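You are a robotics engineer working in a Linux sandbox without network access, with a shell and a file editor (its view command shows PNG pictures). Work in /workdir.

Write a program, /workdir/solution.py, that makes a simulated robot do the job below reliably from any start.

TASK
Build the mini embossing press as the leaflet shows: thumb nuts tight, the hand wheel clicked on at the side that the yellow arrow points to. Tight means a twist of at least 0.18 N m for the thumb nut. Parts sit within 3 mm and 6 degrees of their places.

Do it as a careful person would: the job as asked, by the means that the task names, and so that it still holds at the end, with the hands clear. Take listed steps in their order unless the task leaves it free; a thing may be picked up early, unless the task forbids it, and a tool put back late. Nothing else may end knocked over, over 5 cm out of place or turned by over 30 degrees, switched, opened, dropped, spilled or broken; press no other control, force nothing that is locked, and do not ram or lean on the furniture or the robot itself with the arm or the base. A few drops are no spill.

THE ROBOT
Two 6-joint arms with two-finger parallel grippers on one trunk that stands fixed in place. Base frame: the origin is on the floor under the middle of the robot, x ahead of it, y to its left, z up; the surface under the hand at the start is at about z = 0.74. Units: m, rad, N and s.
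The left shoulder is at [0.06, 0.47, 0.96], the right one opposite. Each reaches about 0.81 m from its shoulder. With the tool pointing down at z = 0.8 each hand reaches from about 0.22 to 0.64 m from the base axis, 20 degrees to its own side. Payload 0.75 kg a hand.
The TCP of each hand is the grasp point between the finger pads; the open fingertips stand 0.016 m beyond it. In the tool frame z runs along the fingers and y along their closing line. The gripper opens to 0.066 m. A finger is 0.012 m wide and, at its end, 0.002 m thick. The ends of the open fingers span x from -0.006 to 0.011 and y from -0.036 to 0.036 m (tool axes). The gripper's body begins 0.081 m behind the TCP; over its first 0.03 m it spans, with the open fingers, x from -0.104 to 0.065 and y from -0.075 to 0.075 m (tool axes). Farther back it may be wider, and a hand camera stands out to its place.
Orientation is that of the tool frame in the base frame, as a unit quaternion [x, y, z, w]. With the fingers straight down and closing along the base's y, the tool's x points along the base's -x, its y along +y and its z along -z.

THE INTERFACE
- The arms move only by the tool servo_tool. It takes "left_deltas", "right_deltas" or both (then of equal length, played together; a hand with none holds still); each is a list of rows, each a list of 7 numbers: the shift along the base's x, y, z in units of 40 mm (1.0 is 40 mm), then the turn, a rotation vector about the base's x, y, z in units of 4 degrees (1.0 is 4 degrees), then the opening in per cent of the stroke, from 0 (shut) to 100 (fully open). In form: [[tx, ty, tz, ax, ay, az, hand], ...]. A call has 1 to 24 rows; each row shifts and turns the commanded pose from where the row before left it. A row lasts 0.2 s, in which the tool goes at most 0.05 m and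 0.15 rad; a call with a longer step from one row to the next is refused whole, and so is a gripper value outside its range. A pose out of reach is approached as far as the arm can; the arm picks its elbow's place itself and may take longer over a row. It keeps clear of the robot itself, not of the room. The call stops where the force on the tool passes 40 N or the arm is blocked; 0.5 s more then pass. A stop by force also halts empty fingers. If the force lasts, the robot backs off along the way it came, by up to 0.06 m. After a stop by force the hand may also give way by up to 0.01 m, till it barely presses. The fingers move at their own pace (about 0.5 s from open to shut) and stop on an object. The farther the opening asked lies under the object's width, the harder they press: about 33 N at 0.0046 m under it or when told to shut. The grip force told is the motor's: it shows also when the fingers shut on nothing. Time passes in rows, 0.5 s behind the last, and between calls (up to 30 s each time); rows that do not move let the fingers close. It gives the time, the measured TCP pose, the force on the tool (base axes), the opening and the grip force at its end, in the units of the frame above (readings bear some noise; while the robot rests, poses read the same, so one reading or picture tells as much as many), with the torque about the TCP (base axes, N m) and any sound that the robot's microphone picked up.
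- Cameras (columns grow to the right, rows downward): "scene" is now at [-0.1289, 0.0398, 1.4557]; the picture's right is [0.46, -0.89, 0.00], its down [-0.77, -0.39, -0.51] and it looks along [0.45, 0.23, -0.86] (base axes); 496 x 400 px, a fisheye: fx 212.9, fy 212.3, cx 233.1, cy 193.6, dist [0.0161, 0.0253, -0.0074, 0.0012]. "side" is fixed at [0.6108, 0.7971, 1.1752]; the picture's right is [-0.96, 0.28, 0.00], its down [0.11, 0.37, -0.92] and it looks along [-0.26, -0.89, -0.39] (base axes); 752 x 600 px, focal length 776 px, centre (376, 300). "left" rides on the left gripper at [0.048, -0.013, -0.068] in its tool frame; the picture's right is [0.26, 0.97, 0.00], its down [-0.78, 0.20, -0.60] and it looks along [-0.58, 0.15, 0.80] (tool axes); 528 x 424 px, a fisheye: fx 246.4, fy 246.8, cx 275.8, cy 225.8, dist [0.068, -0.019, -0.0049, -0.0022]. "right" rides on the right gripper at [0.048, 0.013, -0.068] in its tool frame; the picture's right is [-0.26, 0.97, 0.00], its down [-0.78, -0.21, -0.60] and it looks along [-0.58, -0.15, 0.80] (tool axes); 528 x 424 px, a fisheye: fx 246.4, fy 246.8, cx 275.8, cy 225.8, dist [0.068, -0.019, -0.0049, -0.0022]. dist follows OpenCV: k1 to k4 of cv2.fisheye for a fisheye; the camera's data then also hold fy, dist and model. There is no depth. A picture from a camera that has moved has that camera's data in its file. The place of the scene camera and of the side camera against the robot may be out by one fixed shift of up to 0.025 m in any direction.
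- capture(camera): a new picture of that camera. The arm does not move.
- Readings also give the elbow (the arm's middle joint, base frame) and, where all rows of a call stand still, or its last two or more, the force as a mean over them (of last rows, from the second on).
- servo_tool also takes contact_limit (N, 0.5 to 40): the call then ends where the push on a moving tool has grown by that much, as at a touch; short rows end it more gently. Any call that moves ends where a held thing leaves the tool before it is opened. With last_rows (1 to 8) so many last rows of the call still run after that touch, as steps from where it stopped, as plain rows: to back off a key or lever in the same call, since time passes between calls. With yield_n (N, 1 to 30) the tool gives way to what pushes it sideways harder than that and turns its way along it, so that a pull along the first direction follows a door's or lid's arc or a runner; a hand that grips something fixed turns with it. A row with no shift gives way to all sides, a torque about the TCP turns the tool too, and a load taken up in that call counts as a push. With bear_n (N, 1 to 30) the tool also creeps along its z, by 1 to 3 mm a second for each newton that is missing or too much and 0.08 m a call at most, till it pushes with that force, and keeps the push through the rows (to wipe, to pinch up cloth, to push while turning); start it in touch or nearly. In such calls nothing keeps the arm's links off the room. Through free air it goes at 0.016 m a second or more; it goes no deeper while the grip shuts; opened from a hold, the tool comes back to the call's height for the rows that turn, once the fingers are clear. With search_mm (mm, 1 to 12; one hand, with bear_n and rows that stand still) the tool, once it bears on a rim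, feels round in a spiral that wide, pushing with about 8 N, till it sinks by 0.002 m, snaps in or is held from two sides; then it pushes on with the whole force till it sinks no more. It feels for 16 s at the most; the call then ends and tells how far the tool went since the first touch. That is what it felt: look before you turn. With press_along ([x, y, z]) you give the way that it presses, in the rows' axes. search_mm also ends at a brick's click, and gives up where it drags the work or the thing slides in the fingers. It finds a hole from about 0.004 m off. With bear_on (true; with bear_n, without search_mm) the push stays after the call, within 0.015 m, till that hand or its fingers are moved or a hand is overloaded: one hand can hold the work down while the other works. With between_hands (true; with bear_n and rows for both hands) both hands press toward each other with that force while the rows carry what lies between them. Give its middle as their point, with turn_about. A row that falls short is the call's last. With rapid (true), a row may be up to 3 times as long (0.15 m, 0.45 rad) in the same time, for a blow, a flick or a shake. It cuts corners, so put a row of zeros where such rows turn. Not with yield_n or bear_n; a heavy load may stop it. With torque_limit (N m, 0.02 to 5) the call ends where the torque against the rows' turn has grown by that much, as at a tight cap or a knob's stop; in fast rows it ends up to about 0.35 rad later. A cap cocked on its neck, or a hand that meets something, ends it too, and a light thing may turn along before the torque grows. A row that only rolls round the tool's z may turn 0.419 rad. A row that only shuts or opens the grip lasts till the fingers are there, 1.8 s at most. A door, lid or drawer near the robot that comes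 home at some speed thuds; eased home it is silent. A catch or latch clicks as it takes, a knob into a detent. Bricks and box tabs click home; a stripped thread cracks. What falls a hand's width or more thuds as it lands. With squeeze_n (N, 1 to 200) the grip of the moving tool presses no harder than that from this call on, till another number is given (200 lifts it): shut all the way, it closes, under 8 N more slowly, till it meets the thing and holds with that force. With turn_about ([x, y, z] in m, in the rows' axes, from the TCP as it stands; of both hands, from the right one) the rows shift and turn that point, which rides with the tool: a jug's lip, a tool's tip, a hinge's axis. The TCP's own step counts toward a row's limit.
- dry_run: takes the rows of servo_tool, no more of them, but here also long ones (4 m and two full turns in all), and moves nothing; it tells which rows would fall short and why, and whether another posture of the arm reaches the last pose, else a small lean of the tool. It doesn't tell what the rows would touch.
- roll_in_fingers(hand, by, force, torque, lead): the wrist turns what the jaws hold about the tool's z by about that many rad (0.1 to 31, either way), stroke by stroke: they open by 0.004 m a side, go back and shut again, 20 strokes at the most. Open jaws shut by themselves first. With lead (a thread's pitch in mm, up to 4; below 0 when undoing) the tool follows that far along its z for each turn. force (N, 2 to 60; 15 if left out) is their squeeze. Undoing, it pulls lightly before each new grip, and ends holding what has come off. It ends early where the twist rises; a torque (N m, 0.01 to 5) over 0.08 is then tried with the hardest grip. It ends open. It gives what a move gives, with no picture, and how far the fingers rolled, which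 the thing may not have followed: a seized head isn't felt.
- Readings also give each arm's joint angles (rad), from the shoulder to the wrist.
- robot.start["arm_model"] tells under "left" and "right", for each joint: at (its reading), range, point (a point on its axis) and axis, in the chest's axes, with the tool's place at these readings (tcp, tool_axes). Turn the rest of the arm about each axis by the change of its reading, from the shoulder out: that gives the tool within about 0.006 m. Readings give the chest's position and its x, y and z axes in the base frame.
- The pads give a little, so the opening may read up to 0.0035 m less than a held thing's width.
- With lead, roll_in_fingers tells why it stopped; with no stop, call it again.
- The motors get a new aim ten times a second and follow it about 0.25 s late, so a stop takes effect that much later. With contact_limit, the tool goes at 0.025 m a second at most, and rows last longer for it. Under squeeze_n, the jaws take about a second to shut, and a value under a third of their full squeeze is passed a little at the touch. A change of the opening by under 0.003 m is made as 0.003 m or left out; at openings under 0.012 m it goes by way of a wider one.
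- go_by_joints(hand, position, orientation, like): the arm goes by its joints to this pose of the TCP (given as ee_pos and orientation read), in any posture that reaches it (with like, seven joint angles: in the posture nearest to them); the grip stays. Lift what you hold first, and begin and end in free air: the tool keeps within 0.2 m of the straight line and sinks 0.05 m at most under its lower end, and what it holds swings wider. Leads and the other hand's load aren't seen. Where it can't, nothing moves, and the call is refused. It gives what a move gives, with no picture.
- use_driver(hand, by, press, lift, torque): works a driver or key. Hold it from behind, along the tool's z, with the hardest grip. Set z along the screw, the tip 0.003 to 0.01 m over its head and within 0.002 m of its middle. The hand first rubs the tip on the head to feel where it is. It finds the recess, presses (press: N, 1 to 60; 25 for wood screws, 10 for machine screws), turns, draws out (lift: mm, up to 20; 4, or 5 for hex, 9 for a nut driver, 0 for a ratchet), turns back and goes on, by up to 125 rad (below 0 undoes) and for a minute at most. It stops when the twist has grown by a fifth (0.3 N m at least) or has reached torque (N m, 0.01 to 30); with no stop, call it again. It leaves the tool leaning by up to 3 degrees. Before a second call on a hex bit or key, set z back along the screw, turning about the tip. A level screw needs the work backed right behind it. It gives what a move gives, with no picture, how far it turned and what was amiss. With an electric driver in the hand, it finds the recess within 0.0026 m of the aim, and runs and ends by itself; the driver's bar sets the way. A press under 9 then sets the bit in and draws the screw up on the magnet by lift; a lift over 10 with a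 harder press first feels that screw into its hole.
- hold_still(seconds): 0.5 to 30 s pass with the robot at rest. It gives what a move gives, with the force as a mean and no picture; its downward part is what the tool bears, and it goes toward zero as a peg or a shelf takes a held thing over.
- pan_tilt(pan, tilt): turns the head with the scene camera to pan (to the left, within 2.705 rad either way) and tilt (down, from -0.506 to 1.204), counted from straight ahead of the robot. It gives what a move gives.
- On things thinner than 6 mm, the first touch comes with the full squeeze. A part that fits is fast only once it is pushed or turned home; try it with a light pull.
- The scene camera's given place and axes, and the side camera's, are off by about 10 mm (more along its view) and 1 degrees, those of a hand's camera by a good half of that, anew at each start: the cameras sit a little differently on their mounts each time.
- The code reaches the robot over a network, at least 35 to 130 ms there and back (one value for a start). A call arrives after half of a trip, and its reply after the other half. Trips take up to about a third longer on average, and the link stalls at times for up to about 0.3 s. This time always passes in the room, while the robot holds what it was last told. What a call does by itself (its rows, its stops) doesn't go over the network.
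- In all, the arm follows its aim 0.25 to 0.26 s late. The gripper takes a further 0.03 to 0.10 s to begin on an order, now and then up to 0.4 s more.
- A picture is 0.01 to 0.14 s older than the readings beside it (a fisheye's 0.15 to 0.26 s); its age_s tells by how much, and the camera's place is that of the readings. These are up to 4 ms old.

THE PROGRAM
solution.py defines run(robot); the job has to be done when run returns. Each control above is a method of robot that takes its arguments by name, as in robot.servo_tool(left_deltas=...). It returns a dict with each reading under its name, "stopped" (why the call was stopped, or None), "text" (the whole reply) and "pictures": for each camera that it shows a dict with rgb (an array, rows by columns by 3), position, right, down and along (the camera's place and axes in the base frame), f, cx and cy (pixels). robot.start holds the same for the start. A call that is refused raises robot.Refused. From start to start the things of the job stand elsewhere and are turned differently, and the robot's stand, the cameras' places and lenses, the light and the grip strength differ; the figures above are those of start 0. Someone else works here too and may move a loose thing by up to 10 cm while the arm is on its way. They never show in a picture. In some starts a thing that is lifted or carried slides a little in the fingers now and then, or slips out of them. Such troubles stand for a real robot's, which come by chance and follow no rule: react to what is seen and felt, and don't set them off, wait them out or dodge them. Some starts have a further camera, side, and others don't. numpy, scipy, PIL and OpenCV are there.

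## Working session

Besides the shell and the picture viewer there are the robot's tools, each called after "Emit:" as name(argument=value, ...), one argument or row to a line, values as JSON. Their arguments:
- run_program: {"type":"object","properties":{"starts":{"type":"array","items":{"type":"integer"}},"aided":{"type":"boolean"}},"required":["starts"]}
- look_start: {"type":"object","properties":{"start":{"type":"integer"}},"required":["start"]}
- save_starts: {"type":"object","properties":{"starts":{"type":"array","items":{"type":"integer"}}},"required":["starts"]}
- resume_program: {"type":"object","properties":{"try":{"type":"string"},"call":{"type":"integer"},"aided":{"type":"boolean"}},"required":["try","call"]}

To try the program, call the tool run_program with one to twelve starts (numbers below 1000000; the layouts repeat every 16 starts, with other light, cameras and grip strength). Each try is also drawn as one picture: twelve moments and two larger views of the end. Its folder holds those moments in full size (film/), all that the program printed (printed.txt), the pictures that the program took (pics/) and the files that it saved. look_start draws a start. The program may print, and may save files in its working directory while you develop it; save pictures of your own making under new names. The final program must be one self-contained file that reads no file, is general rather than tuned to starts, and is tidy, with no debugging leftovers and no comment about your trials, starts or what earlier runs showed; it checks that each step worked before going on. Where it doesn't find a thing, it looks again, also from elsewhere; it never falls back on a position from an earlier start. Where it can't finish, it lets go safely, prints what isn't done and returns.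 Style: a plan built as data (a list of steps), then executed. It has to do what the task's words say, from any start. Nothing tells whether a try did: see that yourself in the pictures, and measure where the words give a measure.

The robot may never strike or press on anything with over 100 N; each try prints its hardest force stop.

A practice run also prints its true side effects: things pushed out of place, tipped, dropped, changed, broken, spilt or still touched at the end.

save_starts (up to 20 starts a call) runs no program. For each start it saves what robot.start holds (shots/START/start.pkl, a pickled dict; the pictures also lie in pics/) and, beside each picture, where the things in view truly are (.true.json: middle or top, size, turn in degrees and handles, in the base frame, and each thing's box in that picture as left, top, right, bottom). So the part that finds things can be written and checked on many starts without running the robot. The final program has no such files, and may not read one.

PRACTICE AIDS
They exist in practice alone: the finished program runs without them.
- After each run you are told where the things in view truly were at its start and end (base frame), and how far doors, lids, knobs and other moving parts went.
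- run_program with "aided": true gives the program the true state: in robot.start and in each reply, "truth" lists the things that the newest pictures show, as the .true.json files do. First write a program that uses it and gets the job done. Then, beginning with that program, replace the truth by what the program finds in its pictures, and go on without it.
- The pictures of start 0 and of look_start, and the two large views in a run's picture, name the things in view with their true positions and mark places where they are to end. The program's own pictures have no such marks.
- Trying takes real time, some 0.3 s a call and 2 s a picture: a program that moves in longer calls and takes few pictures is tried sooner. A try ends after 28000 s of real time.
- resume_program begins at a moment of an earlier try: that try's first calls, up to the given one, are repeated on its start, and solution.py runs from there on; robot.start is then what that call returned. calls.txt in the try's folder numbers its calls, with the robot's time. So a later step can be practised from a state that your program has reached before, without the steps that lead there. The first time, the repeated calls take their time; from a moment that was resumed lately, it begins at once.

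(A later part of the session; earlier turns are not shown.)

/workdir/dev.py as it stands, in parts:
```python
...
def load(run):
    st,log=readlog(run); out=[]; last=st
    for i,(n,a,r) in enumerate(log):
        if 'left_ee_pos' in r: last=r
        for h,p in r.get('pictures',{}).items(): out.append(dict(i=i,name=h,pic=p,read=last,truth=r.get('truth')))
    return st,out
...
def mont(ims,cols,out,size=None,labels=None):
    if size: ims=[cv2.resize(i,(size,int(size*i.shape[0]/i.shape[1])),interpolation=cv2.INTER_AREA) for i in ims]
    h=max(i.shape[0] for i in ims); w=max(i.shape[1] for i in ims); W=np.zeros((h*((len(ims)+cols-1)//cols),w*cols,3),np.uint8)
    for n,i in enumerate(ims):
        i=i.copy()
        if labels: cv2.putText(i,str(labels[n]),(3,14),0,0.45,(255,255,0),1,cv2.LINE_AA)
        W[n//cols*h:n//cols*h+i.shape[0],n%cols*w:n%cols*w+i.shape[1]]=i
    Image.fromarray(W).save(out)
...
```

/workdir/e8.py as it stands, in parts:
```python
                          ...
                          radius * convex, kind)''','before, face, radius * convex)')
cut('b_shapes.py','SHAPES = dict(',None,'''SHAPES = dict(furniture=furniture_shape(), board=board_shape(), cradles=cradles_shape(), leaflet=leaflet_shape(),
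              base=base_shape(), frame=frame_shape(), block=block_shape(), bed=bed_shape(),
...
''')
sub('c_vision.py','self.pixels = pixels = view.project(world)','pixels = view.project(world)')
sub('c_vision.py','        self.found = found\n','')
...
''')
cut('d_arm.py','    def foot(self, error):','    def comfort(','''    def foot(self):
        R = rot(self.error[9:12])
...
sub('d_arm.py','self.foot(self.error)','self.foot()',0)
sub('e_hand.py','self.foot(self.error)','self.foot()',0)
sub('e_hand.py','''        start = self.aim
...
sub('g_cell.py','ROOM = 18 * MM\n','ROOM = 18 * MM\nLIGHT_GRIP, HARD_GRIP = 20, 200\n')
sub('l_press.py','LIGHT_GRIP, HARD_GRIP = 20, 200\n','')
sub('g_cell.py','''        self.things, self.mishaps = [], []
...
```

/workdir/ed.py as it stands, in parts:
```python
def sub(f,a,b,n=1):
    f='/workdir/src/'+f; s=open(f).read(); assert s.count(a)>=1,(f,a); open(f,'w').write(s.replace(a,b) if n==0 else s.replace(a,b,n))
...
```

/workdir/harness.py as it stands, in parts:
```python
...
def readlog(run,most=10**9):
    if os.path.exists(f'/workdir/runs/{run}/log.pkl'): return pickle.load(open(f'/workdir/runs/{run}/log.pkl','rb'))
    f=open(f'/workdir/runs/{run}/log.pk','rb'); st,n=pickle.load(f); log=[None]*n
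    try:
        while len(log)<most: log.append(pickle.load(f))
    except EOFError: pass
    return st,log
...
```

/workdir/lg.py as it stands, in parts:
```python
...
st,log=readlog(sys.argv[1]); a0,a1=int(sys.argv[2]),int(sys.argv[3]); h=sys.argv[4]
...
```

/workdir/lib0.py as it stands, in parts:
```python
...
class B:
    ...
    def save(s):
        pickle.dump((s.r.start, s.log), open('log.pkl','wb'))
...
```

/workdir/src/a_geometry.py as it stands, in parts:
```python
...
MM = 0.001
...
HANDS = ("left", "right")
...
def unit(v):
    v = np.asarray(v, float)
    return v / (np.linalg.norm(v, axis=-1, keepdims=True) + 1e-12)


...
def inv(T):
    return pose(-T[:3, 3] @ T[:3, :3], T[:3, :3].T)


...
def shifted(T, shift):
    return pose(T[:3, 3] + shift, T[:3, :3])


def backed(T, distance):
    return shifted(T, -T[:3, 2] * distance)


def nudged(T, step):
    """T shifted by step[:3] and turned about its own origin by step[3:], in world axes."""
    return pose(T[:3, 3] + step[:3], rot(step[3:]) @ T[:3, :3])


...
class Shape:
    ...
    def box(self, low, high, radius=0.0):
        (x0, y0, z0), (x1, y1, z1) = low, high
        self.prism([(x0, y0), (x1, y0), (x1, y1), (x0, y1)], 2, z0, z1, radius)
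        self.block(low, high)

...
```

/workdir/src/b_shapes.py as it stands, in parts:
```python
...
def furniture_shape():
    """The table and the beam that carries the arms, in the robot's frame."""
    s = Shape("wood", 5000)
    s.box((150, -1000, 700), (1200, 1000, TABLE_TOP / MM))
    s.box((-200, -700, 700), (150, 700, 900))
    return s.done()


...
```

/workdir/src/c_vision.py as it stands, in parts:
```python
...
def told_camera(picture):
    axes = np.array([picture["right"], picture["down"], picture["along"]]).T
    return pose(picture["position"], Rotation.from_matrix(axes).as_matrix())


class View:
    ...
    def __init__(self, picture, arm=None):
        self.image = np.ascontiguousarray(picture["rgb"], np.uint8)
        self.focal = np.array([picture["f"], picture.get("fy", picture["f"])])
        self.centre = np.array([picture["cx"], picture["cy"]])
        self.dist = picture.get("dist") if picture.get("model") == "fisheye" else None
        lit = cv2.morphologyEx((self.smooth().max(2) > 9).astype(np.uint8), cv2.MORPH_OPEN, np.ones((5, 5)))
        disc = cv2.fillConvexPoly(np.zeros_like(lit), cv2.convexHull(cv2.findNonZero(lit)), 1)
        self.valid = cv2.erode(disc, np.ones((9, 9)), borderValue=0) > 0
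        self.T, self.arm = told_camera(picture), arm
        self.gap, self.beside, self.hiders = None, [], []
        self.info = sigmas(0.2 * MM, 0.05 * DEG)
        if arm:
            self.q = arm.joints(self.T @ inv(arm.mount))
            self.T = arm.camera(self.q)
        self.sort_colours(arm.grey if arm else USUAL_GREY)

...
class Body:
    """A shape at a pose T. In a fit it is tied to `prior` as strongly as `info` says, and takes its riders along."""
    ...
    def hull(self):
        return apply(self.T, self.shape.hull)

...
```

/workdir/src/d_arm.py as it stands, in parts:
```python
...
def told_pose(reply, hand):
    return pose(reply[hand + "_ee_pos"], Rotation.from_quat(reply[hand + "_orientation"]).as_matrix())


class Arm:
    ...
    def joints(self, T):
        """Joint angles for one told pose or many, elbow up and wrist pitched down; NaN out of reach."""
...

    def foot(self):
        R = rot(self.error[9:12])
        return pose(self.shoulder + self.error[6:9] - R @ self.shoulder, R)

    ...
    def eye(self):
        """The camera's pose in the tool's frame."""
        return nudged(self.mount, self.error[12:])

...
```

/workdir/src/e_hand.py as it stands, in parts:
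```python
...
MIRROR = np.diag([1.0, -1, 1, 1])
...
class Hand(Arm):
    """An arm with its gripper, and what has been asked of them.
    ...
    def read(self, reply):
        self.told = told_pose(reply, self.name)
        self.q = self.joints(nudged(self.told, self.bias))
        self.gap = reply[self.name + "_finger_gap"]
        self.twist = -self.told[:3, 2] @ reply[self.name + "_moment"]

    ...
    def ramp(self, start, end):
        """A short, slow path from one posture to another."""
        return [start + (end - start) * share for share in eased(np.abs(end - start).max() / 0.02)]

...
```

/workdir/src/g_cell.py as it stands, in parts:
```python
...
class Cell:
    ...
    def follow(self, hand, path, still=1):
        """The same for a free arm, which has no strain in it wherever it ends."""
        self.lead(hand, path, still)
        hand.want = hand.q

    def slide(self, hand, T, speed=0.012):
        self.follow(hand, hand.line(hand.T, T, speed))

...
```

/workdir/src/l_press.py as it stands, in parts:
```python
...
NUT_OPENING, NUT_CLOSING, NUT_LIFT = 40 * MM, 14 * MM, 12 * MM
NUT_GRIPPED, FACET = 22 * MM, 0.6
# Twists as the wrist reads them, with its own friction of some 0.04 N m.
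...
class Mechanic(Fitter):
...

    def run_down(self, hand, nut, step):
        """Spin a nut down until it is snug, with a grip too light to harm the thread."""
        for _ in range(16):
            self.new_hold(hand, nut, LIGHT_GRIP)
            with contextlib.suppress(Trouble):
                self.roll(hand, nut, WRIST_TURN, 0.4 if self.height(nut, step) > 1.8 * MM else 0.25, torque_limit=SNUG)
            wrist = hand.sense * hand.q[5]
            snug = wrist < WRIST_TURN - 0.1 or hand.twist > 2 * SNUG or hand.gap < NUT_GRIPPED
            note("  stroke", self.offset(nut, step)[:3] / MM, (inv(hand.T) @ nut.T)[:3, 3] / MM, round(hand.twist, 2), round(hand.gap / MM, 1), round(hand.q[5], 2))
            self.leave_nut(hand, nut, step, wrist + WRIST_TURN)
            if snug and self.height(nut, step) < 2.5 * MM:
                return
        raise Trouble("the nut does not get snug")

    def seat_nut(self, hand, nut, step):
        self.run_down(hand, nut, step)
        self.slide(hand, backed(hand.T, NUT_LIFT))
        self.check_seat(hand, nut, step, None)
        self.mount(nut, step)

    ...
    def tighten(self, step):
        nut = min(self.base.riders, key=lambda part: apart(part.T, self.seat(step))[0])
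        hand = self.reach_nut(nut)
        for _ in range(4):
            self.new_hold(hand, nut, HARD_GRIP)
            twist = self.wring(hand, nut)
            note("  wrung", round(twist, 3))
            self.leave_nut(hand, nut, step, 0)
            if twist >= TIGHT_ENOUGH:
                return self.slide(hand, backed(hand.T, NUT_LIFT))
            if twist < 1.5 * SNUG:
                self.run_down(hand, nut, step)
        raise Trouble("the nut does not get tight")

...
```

```bash
cd /workdir; cat > pj.py <<'EOF'
import glob,json,sys,numpy as np,os
np.set_printoptions(precision=3,suppress=True,linewidth=200)
run,a,b=sys.argv[1],int(sys.argv[2]),int(sys.argv[3])
calls={int(l.split()[0]):l.split() for l in open(f'/workdir/runs/{run}/calls.txt')}
fs=sorted(glob.glob(f'/workdir/runs/{run}/pics/*.json'),key=lambda f:int(os.path.basename(f).split('_')[0]))
for f in fs:
    n=int(os.path.basename(f).split('_')[0])
    if a<=n<=b:
        d=json.load(open(f)); print(os.path.basename(f)[:-5],calls.get(n,'  ')[1],np.array(d['position']),np.array(d['along']))
EOF
python pj.py 027_start20005 1170 1400
```

```text
1172_right 2304.9 [ 0.391 -0.194  0.864] [ 0.098  0.816 -0.569]
1174_right 2305.1 [ 0.392 -0.188  0.854] [ 0.11   0.799 -0.591]
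1178_right 2320.6 [ 0.391 -0.179  0.854] [ 0.1    0.789 -0.606]
1180_right 2324.0 [0.395 0.045 0.902] [ 0.48   0.779 -0.404]
1183_right 2327.5 [0.395 0.046 0.902] [ 0.48   0.78  -0.401]
1184_left 2329.4 [0.349 0.336 0.997] [-0.245 -0.408 -0.879]
1187_right 2334.1 [0.396 0.035 0.893] [ 0.507  0.763 -0.401]
1188_left 2335.8 [0.349 0.336 0.997] [-0.245 -0.408 -0.879]
1192_right 2341.4 [0.395 0.037 0.878] [ 0.502  0.759 -0.414]
1193_left 2343.1 [0.348 0.336 0.997] [-0.246 -0.407 -0.879]
1200_right 2362.7 [0.37  0.025 0.891] [ 0.495  0.775 -0.393]
1201_left 2364.8 [0.348 0.336 0.997] [-0.245 -0.407 -0.88 ]
1206_right 2380.4 [ 0.583 -0.146  0.897] [-0.141  0.284 -0.949]
1210_right 2395.3 [ 0.588 -0.144  0.889] [-0.094  0.343 -0.934]
1215_right 2408.7 [ 0.593 -0.118  0.897] [-0.103  0.339 -0.935]
1217_right 2413.8 [0.453 0.076 0.979] [-0.158  0.286 -0.945]
1219_right 2420.7 [0.453 0.075 0.977] [-0.16   0.283 -0.946]
1220_left 2425.2 [0.349 0.246 0.982] [-0.178 -0.732 -0.658]
1223_right 2433.0 [0.452 0.076 0.964] [-0.172  0.276 -0.946]
1224_left 2437.0 [0.349 0.246 0.981] [-0.179 -0.731 -0.658]
1230_right 2455.6 [0.452 0.076 0.953] [-0.17   0.273 -0.947]
1231_left 2457.8 [0.348 0.247 0.98 ] [-0.182 -0.729 -0.66 ]
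1237_right 2476.9 [0.452 0.042 0.97 ] [-0.166  0.277 -0.947]
1238_left 2483.3 [0.348 0.247 0.979] [-0.182 -0.728 -0.661]
1242_left 2495.1 [0.541 0.319 0.881] [-0.172  0.623 -0.763]
1247_left 2510.8 [0.541 0.33  0.868] [-0.177  0.547 -0.818]
1253_left 2520.0 [0.543 0.328 0.869] [-0.185  0.557 -0.81 ]
1255_left 2521.9 [0.441 0.028 0.963] [-0.289  0.5   -0.816]
1256_left 2523.1 [0.441 0.028 0.963] [-0.289  0.5   -0.816]
1259_left 2528.7 [0.43  0.032 0.956] [-0.28   0.49  -0.826]
1268_left 2545.8 [0.435 0.037 0.972] [-0.352  0.402 -0.845]
1275_left 2567.2 [0.435 0.019 0.969] [-0.303  0.461 -0.834]
1281_left 2586.3 [0.436 0.02  0.972] [-0.32   0.469 -0.823]
1288_left 2611.3 [0.436 0.019 0.967] [-0.314  0.469 -0.825]
1294_left 2630.8 [0.434 0.021 0.966] [-0.309  0.472 -0.826]
1300_left 2651.9 [0.434 0.02  0.968] [-0.311  0.477 -0.822]
1306_left 2670.7 [0.433 0.02  0.966] [-0.302  0.467 -0.831]
1313_left 2694.8 [0.442 0.02  1.004] [-0.334  0.442 -0.833]
1316_left 2701.8 [0.497 0.204 0.88 ] [-0.36   0.451 -0.817]
1319_left 2706.3 [0.506 0.199 0.868] [-0.376  0.464 -0.802]
1323_left 2714.9 [0.507 0.198 0.868] [-0.377  0.474 -0.796]
1325_left 2717.7 [0.493 0.016 0.963] [-0.308  0.49  -0.815]
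1326_left 2720.2 [0.493 0.016 0.963] [-0.308  0.49  -0.815]
1329_left 2732.1 [0.485 0.019 0.956] [-0.298  0.503 -0.811]
1337_left 2749.7 [0.481 0.024 0.974] [-0.235  0.452 -0.861]
1345_left 2764.2 [0.482 0.022 0.965] [-0.243  0.475 -0.845]
1351_left 2776.2 [0.482 0.022 0.965] [-0.253  0.477 -0.842]
1357_left 2793.4 [0.483 0.023 0.963] [-0.257  0.479 -0.84 ]
1365_left 2808.2 [0.482 0.02  0.964] [-0.256  0.482 -0.838]
1372_left 2820.7 [0.479 0.023 0.96 ] [-0.25   0.48  -0.841]
1379_left   [0.484 0.021 0.957] [-0.266  0.486 -0.833]
1386_left   [0.489 0.01  0.998] [-0.276  0.545 -0.791]
1390_right   [ 0.594 -0.215  1.003] [ 0.148 -0.208 -0.967]
1392_right   [ 0.463 -0.237  0.998] [-0.253 -0.33  -0.909]
1394_right   [ 0.536 -0.306  1.001] [-0.172 -0.031 -0.985]
1396_right   [ 0.497 -0.11   0.883] [-0.172 -0.501 -0.848]
1398_right   [ 0.495 -0.109  0.871] [-0.171 -0.51  -0.843]
```

```bash
cd /workdir; python pj.py 027_start20005 1386 2400; ls runs/027_start20005/film; sed -n 1290,1306p runs/027_start20005/calls.txt
```

```text
1386_left   [0.489 0.01  0.998] [-0.276  0.545 -0.791]
1390_right   [ 0.594 -0.215  1.003] [ 0.148 -0.208 -0.967]
1392_right   [ 0.463 -0.237  0.998] [-0.253 -0.33  -0.909]
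1394_right   [ 0.536 -0.306  1.001] [-0.172 -0.031 -0.985]
1396_right   [ 0.497 -0.11   0.883] [-0.172 -0.501 -0.848]
1398_right   [ 0.495 -0.109  0.871] [-0.171 -0.51  -0.843]
1402_right   [ 0.495 -0.105  0.867] [-0.191 -0.52  -0.833]
1406_right   [ 0.409 -0.032  0.864] [-0.544  0.024 -0.839]
1411_right   [ 0.402 -0.03   0.879] [-0.528  0.009 -0.849]
1417_right   [ 0.593 -0.215  0.996] [ 0.139 -0.208 -0.968]
1419_right   [ 0.536 -0.305  1.004] [-0.166 -0.01  -0.986]
1421_right   [ 0.463 -0.24   0.994] [-0.248 -0.349 -0.904]
1426_right   [ 0.593 -0.215  0.995] [ 0.133 -0.213 -0.968]
1428_right   [ 0.536 -0.305  1.003] [-0.163 -0.012 -0.987]
1430_right   [ 0.464 -0.239  0.995] [-0.247 -0.349 -0.904]
1435_right   [ 0.593 -0.213  0.994] [ 0.138 -0.213 -0.967]
1437_right   [ 0.536 -0.306  1.004] [-0.167 -0.013 -0.986]
1439_right   [ 0.464 -0.238  0.997] [-0.241 -0.344 -0.907]
00_0s.png
01_50s.png
02_121s.png
03_274s.png
04_427s.png
05_671s.png
06_985s.png
07_1220s.png
08_1506s.png
09_1957s.png
10_2418s.png
11_2857s.png
1290 2619.0 s servo_tool
1291 2619.1 s capture
1292 2623.0 s servo_tool
1293 2627.0 s servo_tool
1294 2630.8 s servo_tool
1295 2633.4 s servo_tool
1296 2641.0 s servo_tool
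1297 2642.9 s servo_tool
1298 2647.9 s servo_tool
1299 2647.9 s capture
1300 2651.9 s servo_tool
1301 2655.7 s servo_tool
1302 2658.3 s servo_tool
1303 2663.6 s servo_tool
1304 2665.5 s servo_tool
1305 2670.7 s servo_tool
1306 2670.7 s capture
```

```bash
cd /workdir; python pj.py 027_start20015 0 2400 > /tmp/p15.txt; wc -l /tmp/p15.txt; tail -175 /tmp/p15.txt | cut -c1-90 | awk '{$2=""; print}' | head -150
```

```text
306 /tmp/p15.txt
415_right  [ 0.232 -0.059 0.984] [ 0.68 0.061 -0.73 ]
417_right  [ 0.439 -0.288 0.995] [ 0.207 -0.563 -0.8 ]
420_right  [0.365 0.142 1.005] [ 0.498 0.028 -0.867]
422_right  [0.502 0.068 1.01 ] [ 0.326 -0.041 -0.944]
424_right  [ 0.5 -0.372 1.015] [-0.051 -0.045 -0.998]
427_right  [ 0.497 -0.447 1.013] [-0.049 -0.14 -0.989]
429_right  [ 0.418 -0.377 1.014] [-0.063 -0.026 -0.998]
431_right  [ 0.332 -0.248 1.014] [ 0.003 -0.101 -0.995]
434_right  [ 0.426 -0.544 0.991] [-0.142 0.572 -0.808]
437_right  [0.405 0.085 0.905] [-0.143 0.013 -0.99 ]
440_right  [0.395 0.097 0.885] [-0.118 -0.032 -0.993]
445_right  [0.396 0.113 0.888] [-0.067 -0.054 -0.996]
450_right  [ 0.443 -0.102 0.959] [-0.152 0.158 -0.976]
452_right  [ 0.444 -0.102 0.959] [-0.152 0.158 -0.976]
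453_left  [0.392 0.113 0.947] [ 0.869 -0.407 -0.283]
456_right  [ 0.444 -0.098 0.953] [-0.151 0.18 -0.972]
457_left  [0.392 0.113 0.947] [ 0.869 -0.407 -0.282]
461_right  [ 0.442 -0.1 0.941] [-0.136 0.184 -0.974]
462_left  [0.393 0.112 0.947] [ 0.869 -0.408 -0.28 ]
473_right  [ 0.42 -0.097 0.943] [-0.128 0.17 -0.977]
474_left  [0.393 0.112 0.946] [ 0.869 -0.409 -0.28 ]
480_right  [ 0.356 -0.247 0.884] [-0.128 -0.612 -0.78 ]
482_right  [ 0.358 -0.248 0.871] [-0.124 -0.634 -0.763]
487_right  [ 0.358 -0.253 0.872] [-0.134 -0.639 -0.757]
489_right  [ 0.453 -0.083 0.936] [-0.113 -0.65 -0.752]
491_right  [ 0.453 -0.082 0.936] [-0.112 -0.648 -0.753]
492_left  [ 0.213 -0.025 0.982] [ 0.609 -0.321 -0.725]
494_right  [ 0.455 -0.083 0.93 ] [-0.11 -0.644 -0.757]
495_left  [ 0.213 -0.025 0.982] [ 0.61 -0.321 -0.725]
499_right  [ 0.455 -0.085 0.916] [-0.116 -0.645 -0.755]
500_left  [ 0.213 -0.026 0.981] [ 0.611 -0.325 -0.722]
509_right  [ 0.454 -0.077 0.94 ] [-0.1 -0.645 -0.757]
510_left  [ 0.213 -0.026 0.98 ] [ 0.61 -0.324 -0.723]
514_right  [ 0.636 -0.291 0.912] [-0.363 0.282 -0.888]
517_right  [ 0.639 -0.297 0.895] [-0.381 0.298 -0.875]
529_left  [0.404 0.277 0.986] [ 0.126 -0.611 -0.782]
532_left  [ 0.309 -0.043 0.992] [-0.632 -0.15 -0.76 ]
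534_left  [0.513 0.084 1.003] [-0.279 -0.176 -0.944]
537_left  [ 0.413 -0.109 1.009] [ 0.062 0.172 -0.983]
539_left  [0.369 0.155 1.004] [-0.115 0.046 -0.992]
541_right  [ 0.422 -0.544 0.999] [-0.111 0.573 -0.812]
543_right  [ 0.237 -0.06 0.984] [ 0.662 0.027 -0.749]
545_right  [ 0.439 -0.288 0.995] [ 0.206 -0.555 -0.806]
548_right  [0.366 0.145 1.005] [ 0.492 0.04 -0.87 ]
550_right  [0.501 0.068 1.009] [ 0.326 -0.033 -0.945]
552_right  [ 0.489 -0.375 1.016] [-0.04 -0.036 -0.999]
554_right  [ 0.498 -0.446 1.009] [-0.067 -0.15 -0.987]
556_right  [ 0.419 -0.377 1.02 ] [-0.043 -0.012 -0.999]
559_right  [ 0.331 -0.25 1.014] [-0.003 -0.105 -0.995]
564_left  [0.403 0.277 0.987] [ 0.124 -0.609 -0.783]
566_left  [ 0.311 -0.044 0.993] [-0.629 -0.155 -0.762]
568_left  [0.511 0.086 1.002] [-0.276 -0.185 -0.943]
571_left  [ 0.413 -0.109 1.01 ] [ 0.06 0.173 -0.983]
573_left  [0.37 0.153 1.004] [-0.116 0.048 -0.992]
575_right  [ 0.232 -0.059 0.999] [ 0.704 0.071 -0.707]
577_right  [ 0.436 -0.288 0.996] [ 0.197 -0.565 -0.801]
581_right  [0.369 0.144 0.992] [ 0.503 -0.013 -0.864]
583_right  [0.502 0.07 1.011] [ 0.318 -0.043 -0.947]
585_right  [ 0.493 -0.373 1.017] [-0.066 -0.051 -0.997]
587_right  [ 0.496 -0.447 1.013] [-0.044 -0.142 -0.989]
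589_right  [ 0.418 -0.376 1.016] [-0.063 -0.022 -0.998]
591_right  [ 0.331 -0.247 1.014] [ 0.004 -0.104 -0.995]
594_right  [ 0.434 -0.539 0.979] [-0.182 0.662 -0.727]
597_right  [ 0.631 -0.383 0.88 ] [-0.297 0.386 -0.873]
600_right  [ 0.636 -0.369 0.87 ] [-0.341 0.441 -0.83 ]
604_right  [ 0.639 -0.345 0.878] [-0.354 0.438 -0.826]
606_right  [ 0.462 -0.177 0.978] [-0.108 0.299 -0.948]
608_right  [ 0.462 -0.178 0.977] [-0.108 0.298 -0.948]
609_left  [ 0.377 -0. 0.985] [-0.368 -0.621 -0.692]
611_right  [ 0.459 -0.178 0.966] [-0.12 0.287 -0.95 ]
612_left  [ 0.377 -0. 0.986] [-0.367 -0.622 -0.692]
618_right  [ 0.458 -0.179 0.954] [-0.115 0.283 -0.952]
619_left  [ 0.377 -0.001 0.985] [-0.367 -0.622 -0.692]
625_right  [ 0.461 -0.215 0.972] [-0.111 0.298 -0.948]
626_left  [ 0.377 -0.002 0.985] [-0.367 -0.622 -0.692]
629_right  [ 0.468 -0.228 0.876] [-0.324 -0.494 -0.807]
633_right  [ 0.478 -0.225 0.871] [-0.324 -0.459 -0.827]
640_right  [ 0.475 -0.222 0.871] [-0.312 -0.484 -0.818]
644_right  [ 0.47 -0.183 0.961] [-0.604 0.082 -0.793]
645_right  [ 0.47 -0.183 0.961] [-0.604 0.082 -0.793]
648_right  [ 0.465 -0.189 0.961] [-0.563 0.086 -0.822]
657_right  [ 0.458 -0.187 0.977] [-0.502 0.059 -0.863]
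663_right  [ 0.459 -0.193 0.971] [-0.513 0.098 -0.853]
669_right  [ 0.459 -0.19 0.97 ] [-0.513 0.103 -0.852]
676_right  [ 0.46 -0.19 0.971] [-0.514 0.095 -0.852]
682_right  [ 0.46 -0.19 0.968] [-0.513 0.101 -0.852]
688_right  [ 0.458 -0.189 0.967] [-0.502 0.09 -0.86 ]
694_right  [ 0.459 -0.19 0.97 ] [-0.516 0.086 -0.852]
702_right  [ 0.47 -0.195 0.987] [-0.575 0.137 -0.806]
706_right  [ 0.464 -0.273 0.881] [-0.134 -0.611 -0.78 ]
708_right  [ 0.464 -0.279 0.869] [-0.118 -0.587 -0.801]
712_right  [ 0.464 -0.28 0.871] [-0.117 -0.586 -0.802]
715_right  [ 0.523 -0.195 0.963] [-0.536 0.162 -0.829]
716_right  [ 0.523 -0.195 0.963] [-0.536 0.162 -0.829]
718_right  [ 0.52 -0.194 0.958] [-0.558 0.144 -0.818]
725_right  [ 0.522 -0.188 0.964] [-0.601 0.121 -0.79 ]
732_right  [ 0.52 -0.189 0.966] [-0.586 0.132 -0.8 ]
738_right  [ 0.521 -0.191 0.967] [-0.586 0.135 -0.799]
744_right  [ 0.522 -0.191 0.965] [-0.587 0.141 -0.797]
750_right  [ 0.52 -0.191 0.966] [-0.578 0.133 -0.805]
756_right  [ 0.52 -0.19 0.967] [-0.585 0.126 -0.801]
763_right  [ 0.523 -0.19 0.963] [-0.579 0.142 -0.803]
770_right  [ 0.522 -0.186 1.002] [-0.569 0.092 -0.818]
772_right  [ 0.327 -0.141 0.881] [-0.228 0.547 -0.805]
775_right  [ 0.334 -0.137 0.867] [-0.244 0.559 -0.792]
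779_right  [ 0.336 -0.139 0.869] [-0.258 0.563 -0.785]
781_right  [ 0.468 -0.086 0.965] [-0.588 0.017 -0.809]
782_right  [ 0.468 -0.086 0.965] [-0.588 0.017 -0.809]
785_right  [ 0.463 -0.09 0.959] [-0.575 0.026 -0.818]
791_right  [ 0.459 -0.085 0.956] [-0.563 0.005 -0.826]
799_right  [ 0.458 -0.081 0.979] [-0.561 -0.027 -0.827]
805_right  [ 0.458 -0.084 0.976] [-0.563 -0.012 -0.827]
811_right  [ 0.457 -0.084 0.976] [-0.559 0.002 -0.829]
817_right  [ 0.456 -0.084 0.975] [-0.555 -0.001 -0.832]
823_right  [ 0.457 -0.083 0.975] [-0.556 -0.018 -0.831]
830_right  [ 0.458 -0.084 0.972] [-0.569 -0.017 -0.822]
836_right  [ 0.457 -0.083 0.971] [-0.562 -0.005 -0.827]
843_right  [ 0.463 -0.088 0.992] [-0.584 0.027 -0.811]
846_right  [ 0.213 -0.144 0.878] [ 0.652 -0.11 -0.75 ]
848_right  [ 0.214 -0.141 0.862] [ 0.671 -0.084 -0.737]
853_right  [ 0.215 -0.14 0.862] [ 0.686 -0.077 -0.724]
855_right  [ 0.292 -0.098 0.86 ] [ 0.204 -0.614 -0.762]
860_right  [ 0.288 -0.093 0.882] [ 0.228 -0.617 -0.753]
862_right  [ 0.251 -0.039 0.807] [ 0.395 -0.907 -0.145]
864_right  [ 0.258 -0.047 0.801] [ 0.37 -0.917 -0.149]
869_right  [ 0.27 -0.068 0.816] [ 0.36 -0.913 -0.191]
873_right  [ 0.278 -0.147 0.865] [ 0.242 0.076 -0.967]
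881_right  [ 0.283 -0.146 0.845] [ 0.182 0.055 -0.982]
883_right  [ 0.283 -0.146 0.846] [ 0.184 0.057 -0.981]
888_right  [ 0.283 -0.146 0.847] [ 0.184 0.059 -0.981]
895_right  [ 0.287 -0.145 0.847] [ 0.185 0.087 -0.979]
904_left  [0.403 0.277 0.99 ] [ 0.132 -0.612 -0.78 ]
908_left  [ 0.31 -0.043 0.992] [-0.627 -0.152 -0.764]
910_left  [0.512 0.084 1.003] [-0.276 -0.184 -0.943]
913_left  [ 0.414 -0.108 1.009] [ 0.059 0.174 -0.983]
915_left  [0.369 0.154 1.005] [-0.113 0.047 -0.993]
917_right  [ 0.237 -0.06 0.984] [ 0.687 0.033 -0.726]
919_right  [ 0.438 -0.287 0.996] [ 0.202 -0.552 -0.809]
922_right  [0.373 0.144 1.005] [ 0.494 0.01 -0.869]
925_right  [0.501 0.067 1.009] [ 0.323 -0.035 -0.946]
927_right  [ 0.487 -0.373 1.012] [-0.047 -0.038 -0.998]
929_right  [ 0.497 -0.447 1.008] [-0.064 -0.147 -0.987]
931_right  [ 0.419 -0.376 1.02 ] [-0.051 -0.015 -0.999]
933_right  [ 0.334 -0.248 1.013] [-0.003 -0.1 -0.995]
936_right  [ 0.424 -0.545 0.987] [-0.115 0.571 -0.813]
938_right  [ 0.285 -0.194 0.882] [ 0.191 0.585 -0.788]
940_right  [ 0.28 -0.195 0.867] [ 0.179 0.594 -0.784]
944_right  [ 0.279 -0.196 0.868] [ 0.192 0.609 -0.77 ]
947_right  [ 0.518 -0.091 0.96 ] [-0.59 0.064 -0.805]
948_right  [ 0.518 -0.091 0.96 ] [-0.59 0.064 -0.805]
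```

```bash
cd /workdir; cat lg.py; grep -n "MARK 1[123]" runs/026_start96/notes.txt; cat runs/027_start20015/calls.txt | grep -v "servo_tool$\|capture$" | head
```

```text
import pickle,numpy as np,sys
np.set_printoptions(precision=3,suppress=True,linewidth=200)
exec(open('harness.py').read().split('NOTES=')[0])
st,log=readlog(sys.argv[1]); a0,a1=int(sys.argv[2]),int(sys.argv[3]); h=sys.argv[4]
for i,e in enumerate(log):
    if a0<=i<=a1 and e and e[0]!='capture':
        n,a,r=e
        print(i,{k[:7]:(len(v) if isinstance(v,list) else v) for k,v in a.items()},np.array(r[h+'_ee_pos'])*1000,round(r[h+'_joint angles'][6],2),np.array(r[h+'_moment']),np.array(r[h+'_wrist_force']),r[h+'_finger_gap'],r[h+'_grip_force'],round(r['t'],1))
304:MARK 11 477 983.9 cpu 140 04:20 303
349:MARK 12 552 1176.0 cpu 144 04:27 303
398:MARK 13 628 1367.0 cpu 148 04:34 303
3 7.5 s pan_tilt
```

```bash
cd /workdir; export OMP_NUM_THREADS=1; cat > pm.py <<'EOF'
from dev import *
run=sys.argv[1]; ims=[];L=[]
st=pickle.load(open('/workdir/runs/026_start96/log.pk','rb'))[0]
A={h:Hand(st,h) for h in HANDS}
for n in sys.argv[2:]:
    f=glob.glob(f'/workdir/runs/{run}/pics/{n}_*.png')[0]; d=json.load(open(f[:-3]+'json')); h=A[f.split('_')[-1][:-4]]
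    T=told_camera(d)@inv(h.mount); print(n,h.name,T[:3,3]*1e3,'z',T[:3,2],'x',T[:3,0],'q',h.joints(T))
    ims.append(np.array(Image.open(f).convert('RGB'))[::-1,::-1]); L.append(n)
mont(ims,4,'/workdir/v/a.png',400,L)
EOF
python pm.py 027_start20015 860 862 869 873 881 888 895 514 517 597 600 604; python - <<'EOF'
import pickle
st=pickle.load(open('/workdir/runs/026_start96/log.pk','rb'))[0]; print(st['arm_model']['right']['range'])
EOF
```

```text
860 right [ 306.79 -143.84  818.75] z [ 0.09 -0.05 -0.99] x [-0.5   0.86 -0.09] q [ 0.97  0.42  1.84 -0.13  0.88  2.1 ]
862 right [ 284.22 -114.66  794.26] z [ 0.39 -0.6  -0.7 ] x [-0.37  0.59 -0.72] q [ 1.27  0.83  1.4  -0.58  1.51  2.51]
869 right [ 300.66 -144.44  799.34] z [ 0.36 -0.59 -0.73] x [-0.36  0.63 -0.69] q [ 1.2   0.74  1.54 -0.58  1.41  2.51]
873 right [ 298.96 -141.73  783.64] z [ 0.47 -0.47 -0.75] x [ 0.44 -0.61  0.66] q [ 1.24  0.7   1.68 -0.69  1.22 -0.59]
881 right [ 298.65 -142.65  762.82] z [ 0.44 -0.48 -0.76] x [ 0.49 -0.58  0.65] q [ 1.23  0.75  1.66 -0.66  1.2  -0.66]
888 right [ 298.93 -141.84  764.37] z [ 0.44 -0.47 -0.76] x [ 0.49 -0.59  0.64] q [ 1.23  0.75  1.66 -0.66  1.2  -0.65]
895 right [ 303.28 -138.9   765.13] z [ 0.44 -0.45 -0.78] x [ 0.49 -0.61  0.63] q [ 1.22  0.74  1.66 -0.66  1.17 -0.65]
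514 right [ 606.69 -268.16  836.86] z [ 0.1  -0.13 -0.99] x [ 0.89 -0.43  0.15] q [ 0.41  0.94  0.81 -0.16  1.35 -2.25]
517 right [ 607.8  -272.22  821.29] z [ 0.09 -0.1  -0.99] x [ 0.9  -0.42  0.12] q [ 0.39  0.96  0.82 -0.13  1.32 -2.27]
597 right [ 607.06 -349.52  806.59] z [ 0.21  0.71 -0.68] x [0.6  0.46 0.66] q [-0.04  0.84  1.36  1.01  1.    1.67]
600 right [ 607.98 -331.24  800.05] z [ 0.14  0.78 -0.61] x [0.58 0.44 0.69] q [-0.03  0.92  1.27  1.07  1.1   1.64]
604 right [ 609.87 -307.55  809.39] z [ 0.13  0.78 -0.61] x [0.58 0.44 0.69] q [0.01 0.91 1.24 1.06 1.1  1.69]
[[-3.05433, 3.05433], [-1.81514, 1.22173], [0.0, 0.0], [0.03491, 3.10669], [-3.05433, 3.05433], [-1.8326, 2.19911], [-3.05433, 3.05433]]
```

View /workdir/v/a.png

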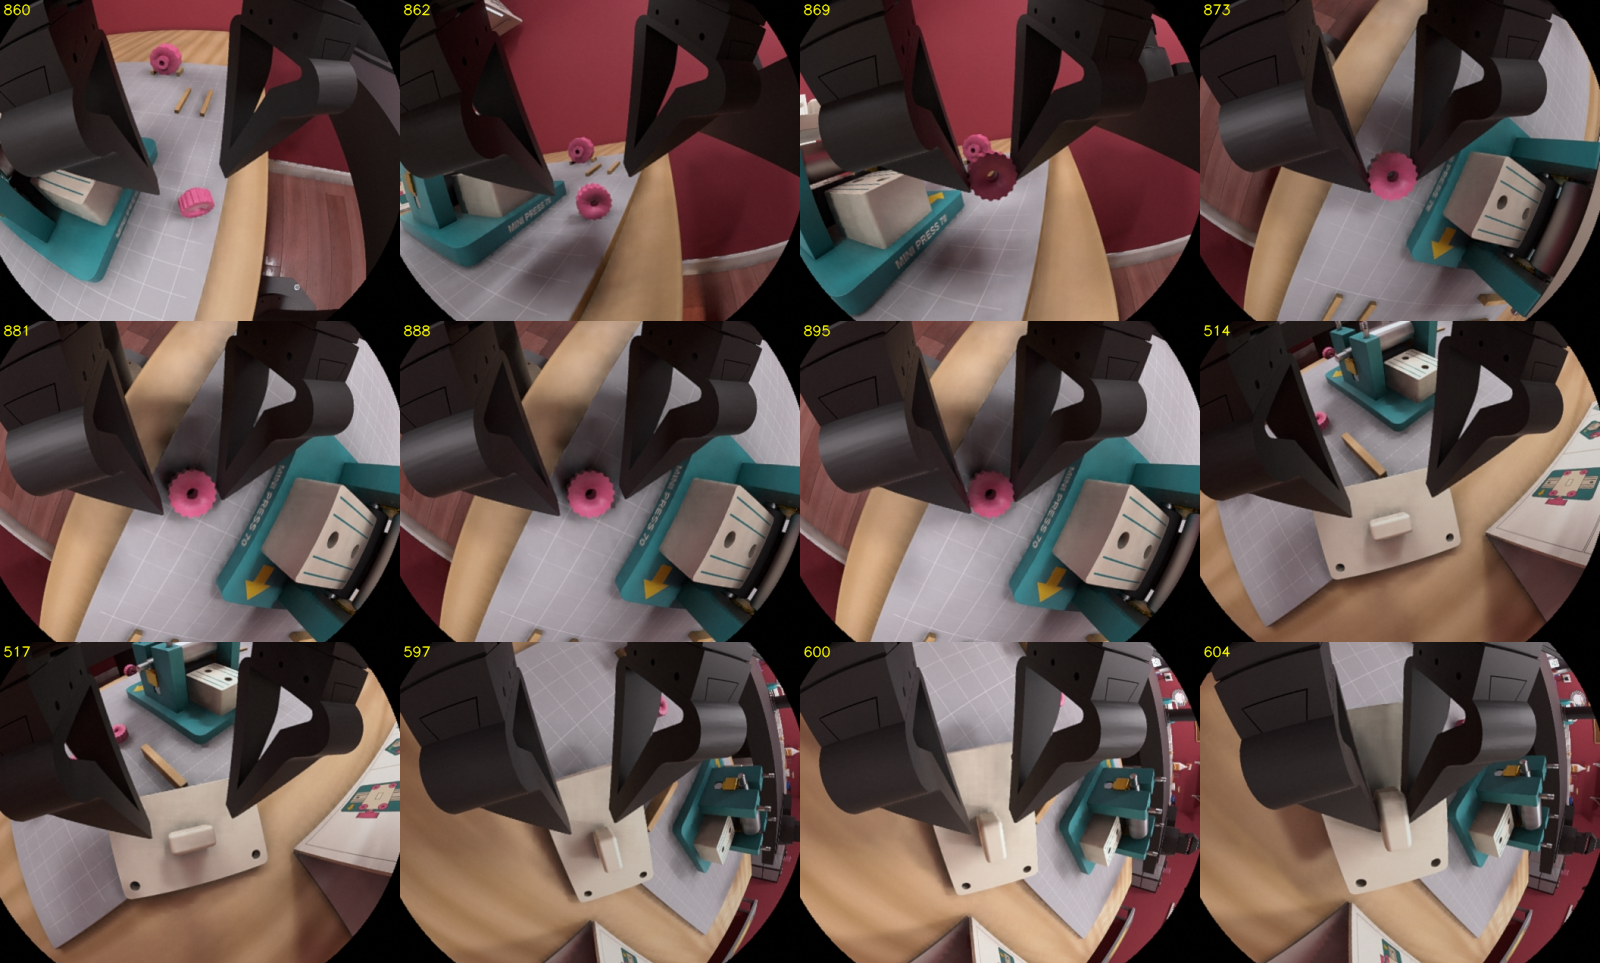

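```bash
cd /workdir; export OMP_NUM_THREADS=1; python pm.py 027_start20005 1365 1372 1379 1386 1306 1313 | cut -c1-200; python lg.py 026_start96 540 552 right | cut -c1-210;  python lg.py 026_start96 618 628 left | cut -c1-210; python - <<'EOF'
from dev import *
st=pickle.load(open('/workdir/runs/026_start96/log.pk','rb'))[0]
h=Hand(st,'left'); print(h.upper,h.fore,h.hand,h.crook,h.limits)
EOF
ls -la runs/026_start96/log.pk
```

```text
1365 left [460.89  59.22 893.06] z [ 0.03 -0.05 -1.  ] x [ 0.23 -0.97  0.06] q [0.79 0.84 0.81 0.01 1.43 2.6 ]
1372 left [458.81  62.13 889.1 ] z [ 0.04 -0.06 -1.  ] x [ 0.23 -0.97  0.06] q [0.79 0.81 0.87 0.01 1.39 2.6 ]
1379 left [461.87  60.57 886.9 ] z [ 0.02 -0.05 -1.  ] x [ 0.23 -0.97  0.05] q [0.79 0.85 0.81 0.02 1.43 2.59]
1386 left [466.58  55.1  931.01] z [ 0.03  0.04 -1.  ] x [ 0.27 -0.96 -0.03] q [0.81  nan  nan  nan  nan  nan]
1306 left [408.55  58.07 896.05] z [-0.04 -0.08 -1.  ] x [ 0.21 -0.97  0.07] q [0.84 0.7  1.07 0.08 1.35 2.61]
1313 left [413.99  56.15 933.32] z [-0.06 -0.1  -0.99] x [ 0.24 -0.97  0.08] q [0.82 0.7  0.94 0.11 1.47 2.62]
540 {'right_d': 5, 'squeeze': 20} [358.6 -50.2 878.6] -2.6 [-0.31  0.12  0.01] [7.6 8.7 3.9] 0.0246 17.5 1150.9
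541 {'right_d': 23, 'rapid': True, 'torque_': 0.1} [359.4 -51.4 878.3] 2.6 [ 0.23 -0.02  0.02] [2.2 1.4 0.1] 0.0246 17.9 1156.5
542 {'right_d': 5, 'squeeze': 200} [358.7 -51.7 878.4] 2.6 [ 0.09 -0.16 -0.01] [ 0.3 -2.1 -2. ] 0.0397 0.0 1158.1
543 {'right_d': 22, 'rapid': True} [356.3 -48.6 893.5] -2.6 [ 0.18 -0.24 -0.02] [-0.5 -1.6 -3.9] 0.0397 0.0 1163.1
545 {'right_d': 16} [357.5 -52.  878.1] -2.6 [-0.25  0.13  0.09] [2.  1.  3.9] 0.0397 0.1 1167.2
546 {'right_d': 5, 'squeeze': 20} [357.1 -51.  877.6] -2.6 [ 0.31 -0.08 -0.03] [-3.4 -4.8  0.1] 0.0246 17.4 1169.3
547 {'right_d': 23, 'rapid': True, 'torque_': 0.1} [357.4 -50.1 877.3] -2.34 [ 0.34 -0.05 -0.16] [-1.2 -0.7  0.8] 0.0246 17.8 1170.6
548 {'right_d': 5, 'squeeze': 200} [357.4 -49.9 879.2] -2.36 [-0.16  0.15  0.02] [ 4.6  6.8 -2.4] 0.0397 0.1 1172.2
549 {'right_d': 9, 'rapid': True} [357.8 -49.7 901.2] -2.62 [ 0.19 -0.18  0.  ] [-1.3 -1.5 -4.7] 0.0397 0.1 1174.6
550 {'right_d': 4} [357.3 -49.  921.3] -2.64 [ 0.16 -0.22 -0.04] [ 0.3  1.9 -4.8] 0.0397 0.0 1176.0
552 {'right_d': 14} [ 439.1 -152.2  818.1] -2.27 [-0.11  0.22  0.01] [1.7 2.3 3.3] 0.0366 0.0 1180.3
618 {'right_d': 6, 'squeeze': 200} [ 329.   382.6 1006.6] -0.15 [-0.02 -0.02 -0.02] [0.1 0.2 0.7] 0.0659 0.0 1347.2
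619 {'right_d': 21, 'rapid': True} [ 329.   382.6 1006.6] -0.15 [ 0.01  0.05 -0.03] [-0.4  0.2 -0.8] 0.0659 0.0 1352.0
621 {'right_d': 16} [ 329.   382.6 1006.6] -0.15 [-0.01 -0.04 -0.01] [0.7 0.2 1.1] 0.0659 0.0 1356.1
622 {'right_d': 5, 'squeeze': 20} [ 329.   382.6 1006.6] -0.15 [0.   0.   0.04] [-0.1  0.6 -0.1] 0.0659 0.1 1358.1
623 {'right_d': 23, 'rapid': True, 'torque_': 0.1} [ 329.   382.5 1006.6] -0.15 [-0.04  0.01  0.01] [-0.2  0.1 -0.3] 0.0659 0.1 1360.4
624 {'right_d': 5, 'squeeze': 200} [ 329.   382.6 1006.6] -0.15 [-0.02  0.01 -0.02] [ 0.4  0.1 -0.4] 0.0659 0.1 1362.0
625 {'right_d': 14, 'rapid': True} [ 329.   382.6 1006.6] -0.15 [ 0.03 -0.01  0.04] [-0.1 -0.3  0.1] 0.0659 0.0 1365.4
626 {'right_d': 5} [ 329.   382.6 1006.6] -0.15 [-0.01 -0.01 -0.03] [-0.6  0.1 -0.2] 0.0659 0.1 1367.0
628 {'right_d': 24} [ 329.   382.6 1006.6] -0.15 [0.01 0.03 0.02] [-0.5  0.3 -0.7] 0.0659 0.0 1373.3
0.3058585293889971 0.30004439671488625 0.19972333363931213 0.19581396101205306 [[-3.05  3.05]
 [-1.82  1.22]
 [ 0.03  3.11]
 [-3.05  3.05]
 [-1.83  2.2 ]
 [-3.05  3.05]]
-rw-r--r-- 1 agent agent 167884910 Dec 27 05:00 runs/026_start96/log.pk
```

```bash
cd /workdir; export OMP_NUM_THREADS=1; cp -r src src_027; cat > e9.py <<'EOF'
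from ed import *
sub('d_arm.py','''    def foot(self):''','''    def posture(self, T):
        """Joint angles for a pose that the arm has, which by the readings may lie just beyond its reach."""
        wrist = T[:3, 3] - T[:3, 2] * self.hand - self.shoulder
        excess = np.linalg.norm(wrist) - (self.upper + self.fore - 0.01 * MM)
        return self.joints(shifted(T, -unit(wrist) * max(excess, 0)))

    def foot(self):''')
sub('c_vision.py','arm.joints(self.T @ inv(arm.mount))','arm.posture(self.T @ inv(arm.mount))')
sub('e_hand.py','self.joints(nudged(self.told, self.bias))','self.posture(nudged(self.told, self.bias))')
sub('b_shapes.py','''"""The table and the beam that carries the arms, in the robot's frame."""''','''"""The table and, with the margin that the robot keeps, the beam that carries its arms; in the robot's frame."""''')
sub('b_shapes.py','s.box((-200, -700, 700), (150, 700, 900))','s.box((-200, -700, 700), (180, 700, 900))')
sub('l_press.py','''        self.slide(hand, backed(hand.T, NUT_LIFT))
        self.check_seat''','''        self.lift_off(hand)
        self.check_seat''')
sub('l_press.py','return self.slide(hand, backed(hand.T, NUT_LIFT))','return self.lift_off(hand)')
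sub('l_press.py','''    def run_down(self''','''    def lift_off(self, hand):
        """Rise further by the shoulder alone, as the elbow may have no reach to spare."""
        self.follow(hand, hand.ramp(hand.want, hand.want + SHOULDER_LIFT))

    def run_down(self''')
sub('l_press.py','NUT_GRIPPED, FACET','SHOULDER_LIFT = np.array([0, -0.035, 0, 0, 0, 0])\nNUT_GRIPPED, FACET')
EOF
python e9.py; (for r in 96 98 99 100 103 104; do python dry.py 026_start$r; done > /tmp/d1.txt 2>&1 &) ; cat > t103.py <<'EOF'
from dev import *
for run in sys.argv[1:]:
    st,log=readlog(run); H={h:Hand(st,h) for h in HANDS}; last=st; big=[]; near=[]
    for i,(n,a,r) in enumerate(log):
        if n!='servo_tool': continue
        for h in HANDS:
            rows=a.get(h+'_deltas')
            if rows and not r['stopped']:
                d=np.array(r[h+'_ee_pos'])-last[h+'_ee_pos']; c=np.array(rows)[:,:3].sum(0)*.04
                if len(rows)<24 and prev<24 and np.linalg.norm(c)<.16 and not any(rows[-1][:6]): big.append((round(np.linalg.norm(d-c)*1e3),i,h[0],round(r[h+'_finger_gap']*1e3)))
                P=Body('palm',told_pose(r,h)@(np.eye(4) if h=='left' else MIRROR)).hull(); P=P[P[:,2]<.9]
                if len(P): near.append((round(P[:,0].min()*1e3),i))
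        last=r; prev=max(len(v) for k,v in a.items() if k.endswith('deltas'))
    print(run,sorted(big)[::-1][:7],sorted(near)[:2],flush=True); del log
EOF
sed -i 's/big=\[\]; near=\[\]/big=[]; near=[]; prev=0/' t103.py; python t103.py 026_start96 026_start98 026_start99 026_start100 026_start101 026_start103 026_start104 026_start106 026_start108 026_start109 026_start110 026_start111
```

```text
026_start96 [(65, 955, 'r', 51), (38, 956, 'r', 51), (34, 957, 'l', 0), (34, 125, 'l', 40), (30, 113, 'l', 40), (27, 948, 'l', 0), (27, 452, 'r', 13)] [(186, 723), (188, 721)]
026_start98 [(60, 864, 'r', 52), (49, 866, 'l', 0), (47, 865, 'r', 52), (40, 858, 'l', 0), (30, 229, 'r', 31), (30, 212, 'r', 32), (30, 137, 'r', 18)] [(189, 199), (189, 333)]
026_start99 [(54, 955, 'r', 51), (46, 957, 'l', 0), (40, 956, 'r', 51), (38, 949, 'l', 0), (37, 100, 'r', 40), (29, 137, 'r', 18), (27, 119, 'l', 18)] [(157, 458), (157, 459)]
026_start100 [(65, 898, 'r', 52), (48, 899, 'r', 52), (41, 70, 'l', 40), (34, 900, 'l', 0), (34, 59, 'l', 40), (27, 892, 'l', 0), (26, 647, 'l', 24)] [(155, 715), (168, 709)]
026_start101 [(84, 943, 'r', 51), (55, 944, 'r', 51), (30, 473, 'r', 31), (29, 945, 'l', 0), (27, 945, 'r', 51), (27, 768, 'r', 24), (27, 547, 'l', 24)] [(233, 679), (234, 680)]
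026_start103 [(62, 959, 'r', 51), (46, 960, 'r', 51), (41, 149, 'l', 40), (33, 961, 'l', 0), (32, 137, 'l', 40), (29, 373, 'l', 23), (27, 515, 'r', 24)] [(164, 486), (185, 197)]
026_start104 [(50, 797, 'r', 52), (48, 799, 'l', 0), (43, 66, 'r', 40), (39, 791, 'l', 0), (38, 798, 'r', 52), (28, 797, 'l', 0), (25, 435, 'r', 24)] [(168, 628), (169, 629)]
026_start106 [(59, 919, 'r', 52), (41, 920, 'r', 52), (40, 86, 'l', 39), (33, 921, 'l', 0), (29, 467, 'r', 13), (28, 450, 'r', 13), (26, 919, 'l', 0)] [(156, 313), (156, 316)]
026_start108 [(54, 921, 'r', 51), (42, 922, 'r', 51), (42, 109, 'l', 40), (35, 923, 'l', 0), (31, 97, 'l', 40), (28, 915, 'l', 0), (25, 203, 'l', 17)] [(177, 339), (177, 342)]
026_start109 [(54, 889, 'r', 51), (47, 891, 'l', 0), (39, 890, 'r', 51), (39, 883, 'l', 0), (36, 142, 'r', 40), (27, 161, 'l', 17), (26, 889, 'l', 0)] [(158, 330), (158, 331)]
026_start110 [(77, 861, 'r', 52), (51, 862, 'r', 52), (33, 101, 'l', 40), (30, 863, 'l', 0), (26, 690, 'r', 24), (25, 863, 'r', 52), (25, 351, 'l', 23)] [(158, 446), (166, 375)]
026_start111 [(61, 1016, 'r', 51), (50, 1018, 'l', 0), (48, 1017, 'r', 51), (40, 1010, 'l', 0), (31, 90, 'r', 40), (27, 1016, 'l', 0), (27, 209, 'r', 31)] [(153, 767), (154, 770)]
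```

```bash
cd /workdir; export OMP_NUM_THREADS=1; cat > t104.py <<'EOF'
from dev import *
ALL=[]
for run in sys.argv[1:]:
    st,log=readlog(run)
    for i,(n,a,r) in enumerate(log):
        if n!='servo_tool': continue
        for h in HANDS:
            if a.get(h+'_deltas'):
                P=Body('palm',told_pose(r,h)@(np.eye(4) if h=='left' else MIRROR)).hull(); P=P[(P[:,2]<.95)&(P[:,0]<.24)]
                ALL.append(P)
    del log
P=np.concatenate(ALL)*1e3
for z in range(740,950,15):
    s=P[(P[:,2]>=z)&(P[:,2]<z+15)]
    if len(s): print(z,len(s),s[s[:,0].argmin()].round())
T=told_camera(json.load(open('/workdir/runs/027_start20015/pics/881_right.json')))@inv(Hand(st,'right').mount)
for b in (0,.045):
    P=Body('palm',backed(T,b)@MIRROR).hull()*1e3
    print([P[(P[:,2]>=z)&(P[:,2]<z+15)][:,0].min(initial=999).round() for z in range(740,950,15)])
EOF
python t104.py 026_start96 026_start98 026_start99 026_start100 026_start101 026_start103 026_start104 026_start106 026_start108 026_start109 026_start110 026_start111; cat /tmp/d1.txt; python - <<'EOF'
from PIL import Image
a=Image.open('/workdir/runs/027_start20015/film/'+sorted(__import__('os').listdir('/workdir/runs/027_start20015/film'))[-2]); b=Image.open('/workdir/start0/pics/000_side.png')
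w=Image.new('RGB',(a.width+b.width,max(a.height,b.height))); w.paste(a,(0,0)); w.paste(b,(a.width,0)); w.save('/workdir/v/a.png')
EOF
```

```text
770 26 [214. -46. 785.]
785 92 [193. -45. 800.]
800 178 [185. -56. 812.]
815 301 [163. -56. 828.]
830 1021 [158. -50. 832.]
845 1872 [ 154. -172.  858.]
860 3215 [ 154. -178.  865.]
875 2898 [ 154. -175.  889.]
890 4623 [149.   4. 902.]
905 3683 [138.  43. 920.]
920 3517 [117.  49. 933.]
935 3607 [ 99.  43. 939.]
[np.float64(999.0), np.float64(181.0), np.float64(175.0), np.float64(169.0), np.float64(176.0), np.float64(188.0), np.float64(186.0), np.float64(175.0), np.float64(170.0), np.float64(159.0), np.float64(154.0), np.float64(148.0), np.float64(155.0), np.float64(166.0)]
[np.float64(999.0), np.float64(999.0), np.float64(999.0), np.float64(167.0), np.float64(155.0), np.float64(149.0), np.float64(150.0), np.float64(162.0), np.float64(166.0), np.float64(161.0), np.float64(150.0), np.float64(145.0), np.float64(134.0), np.float64(129.0)]
```

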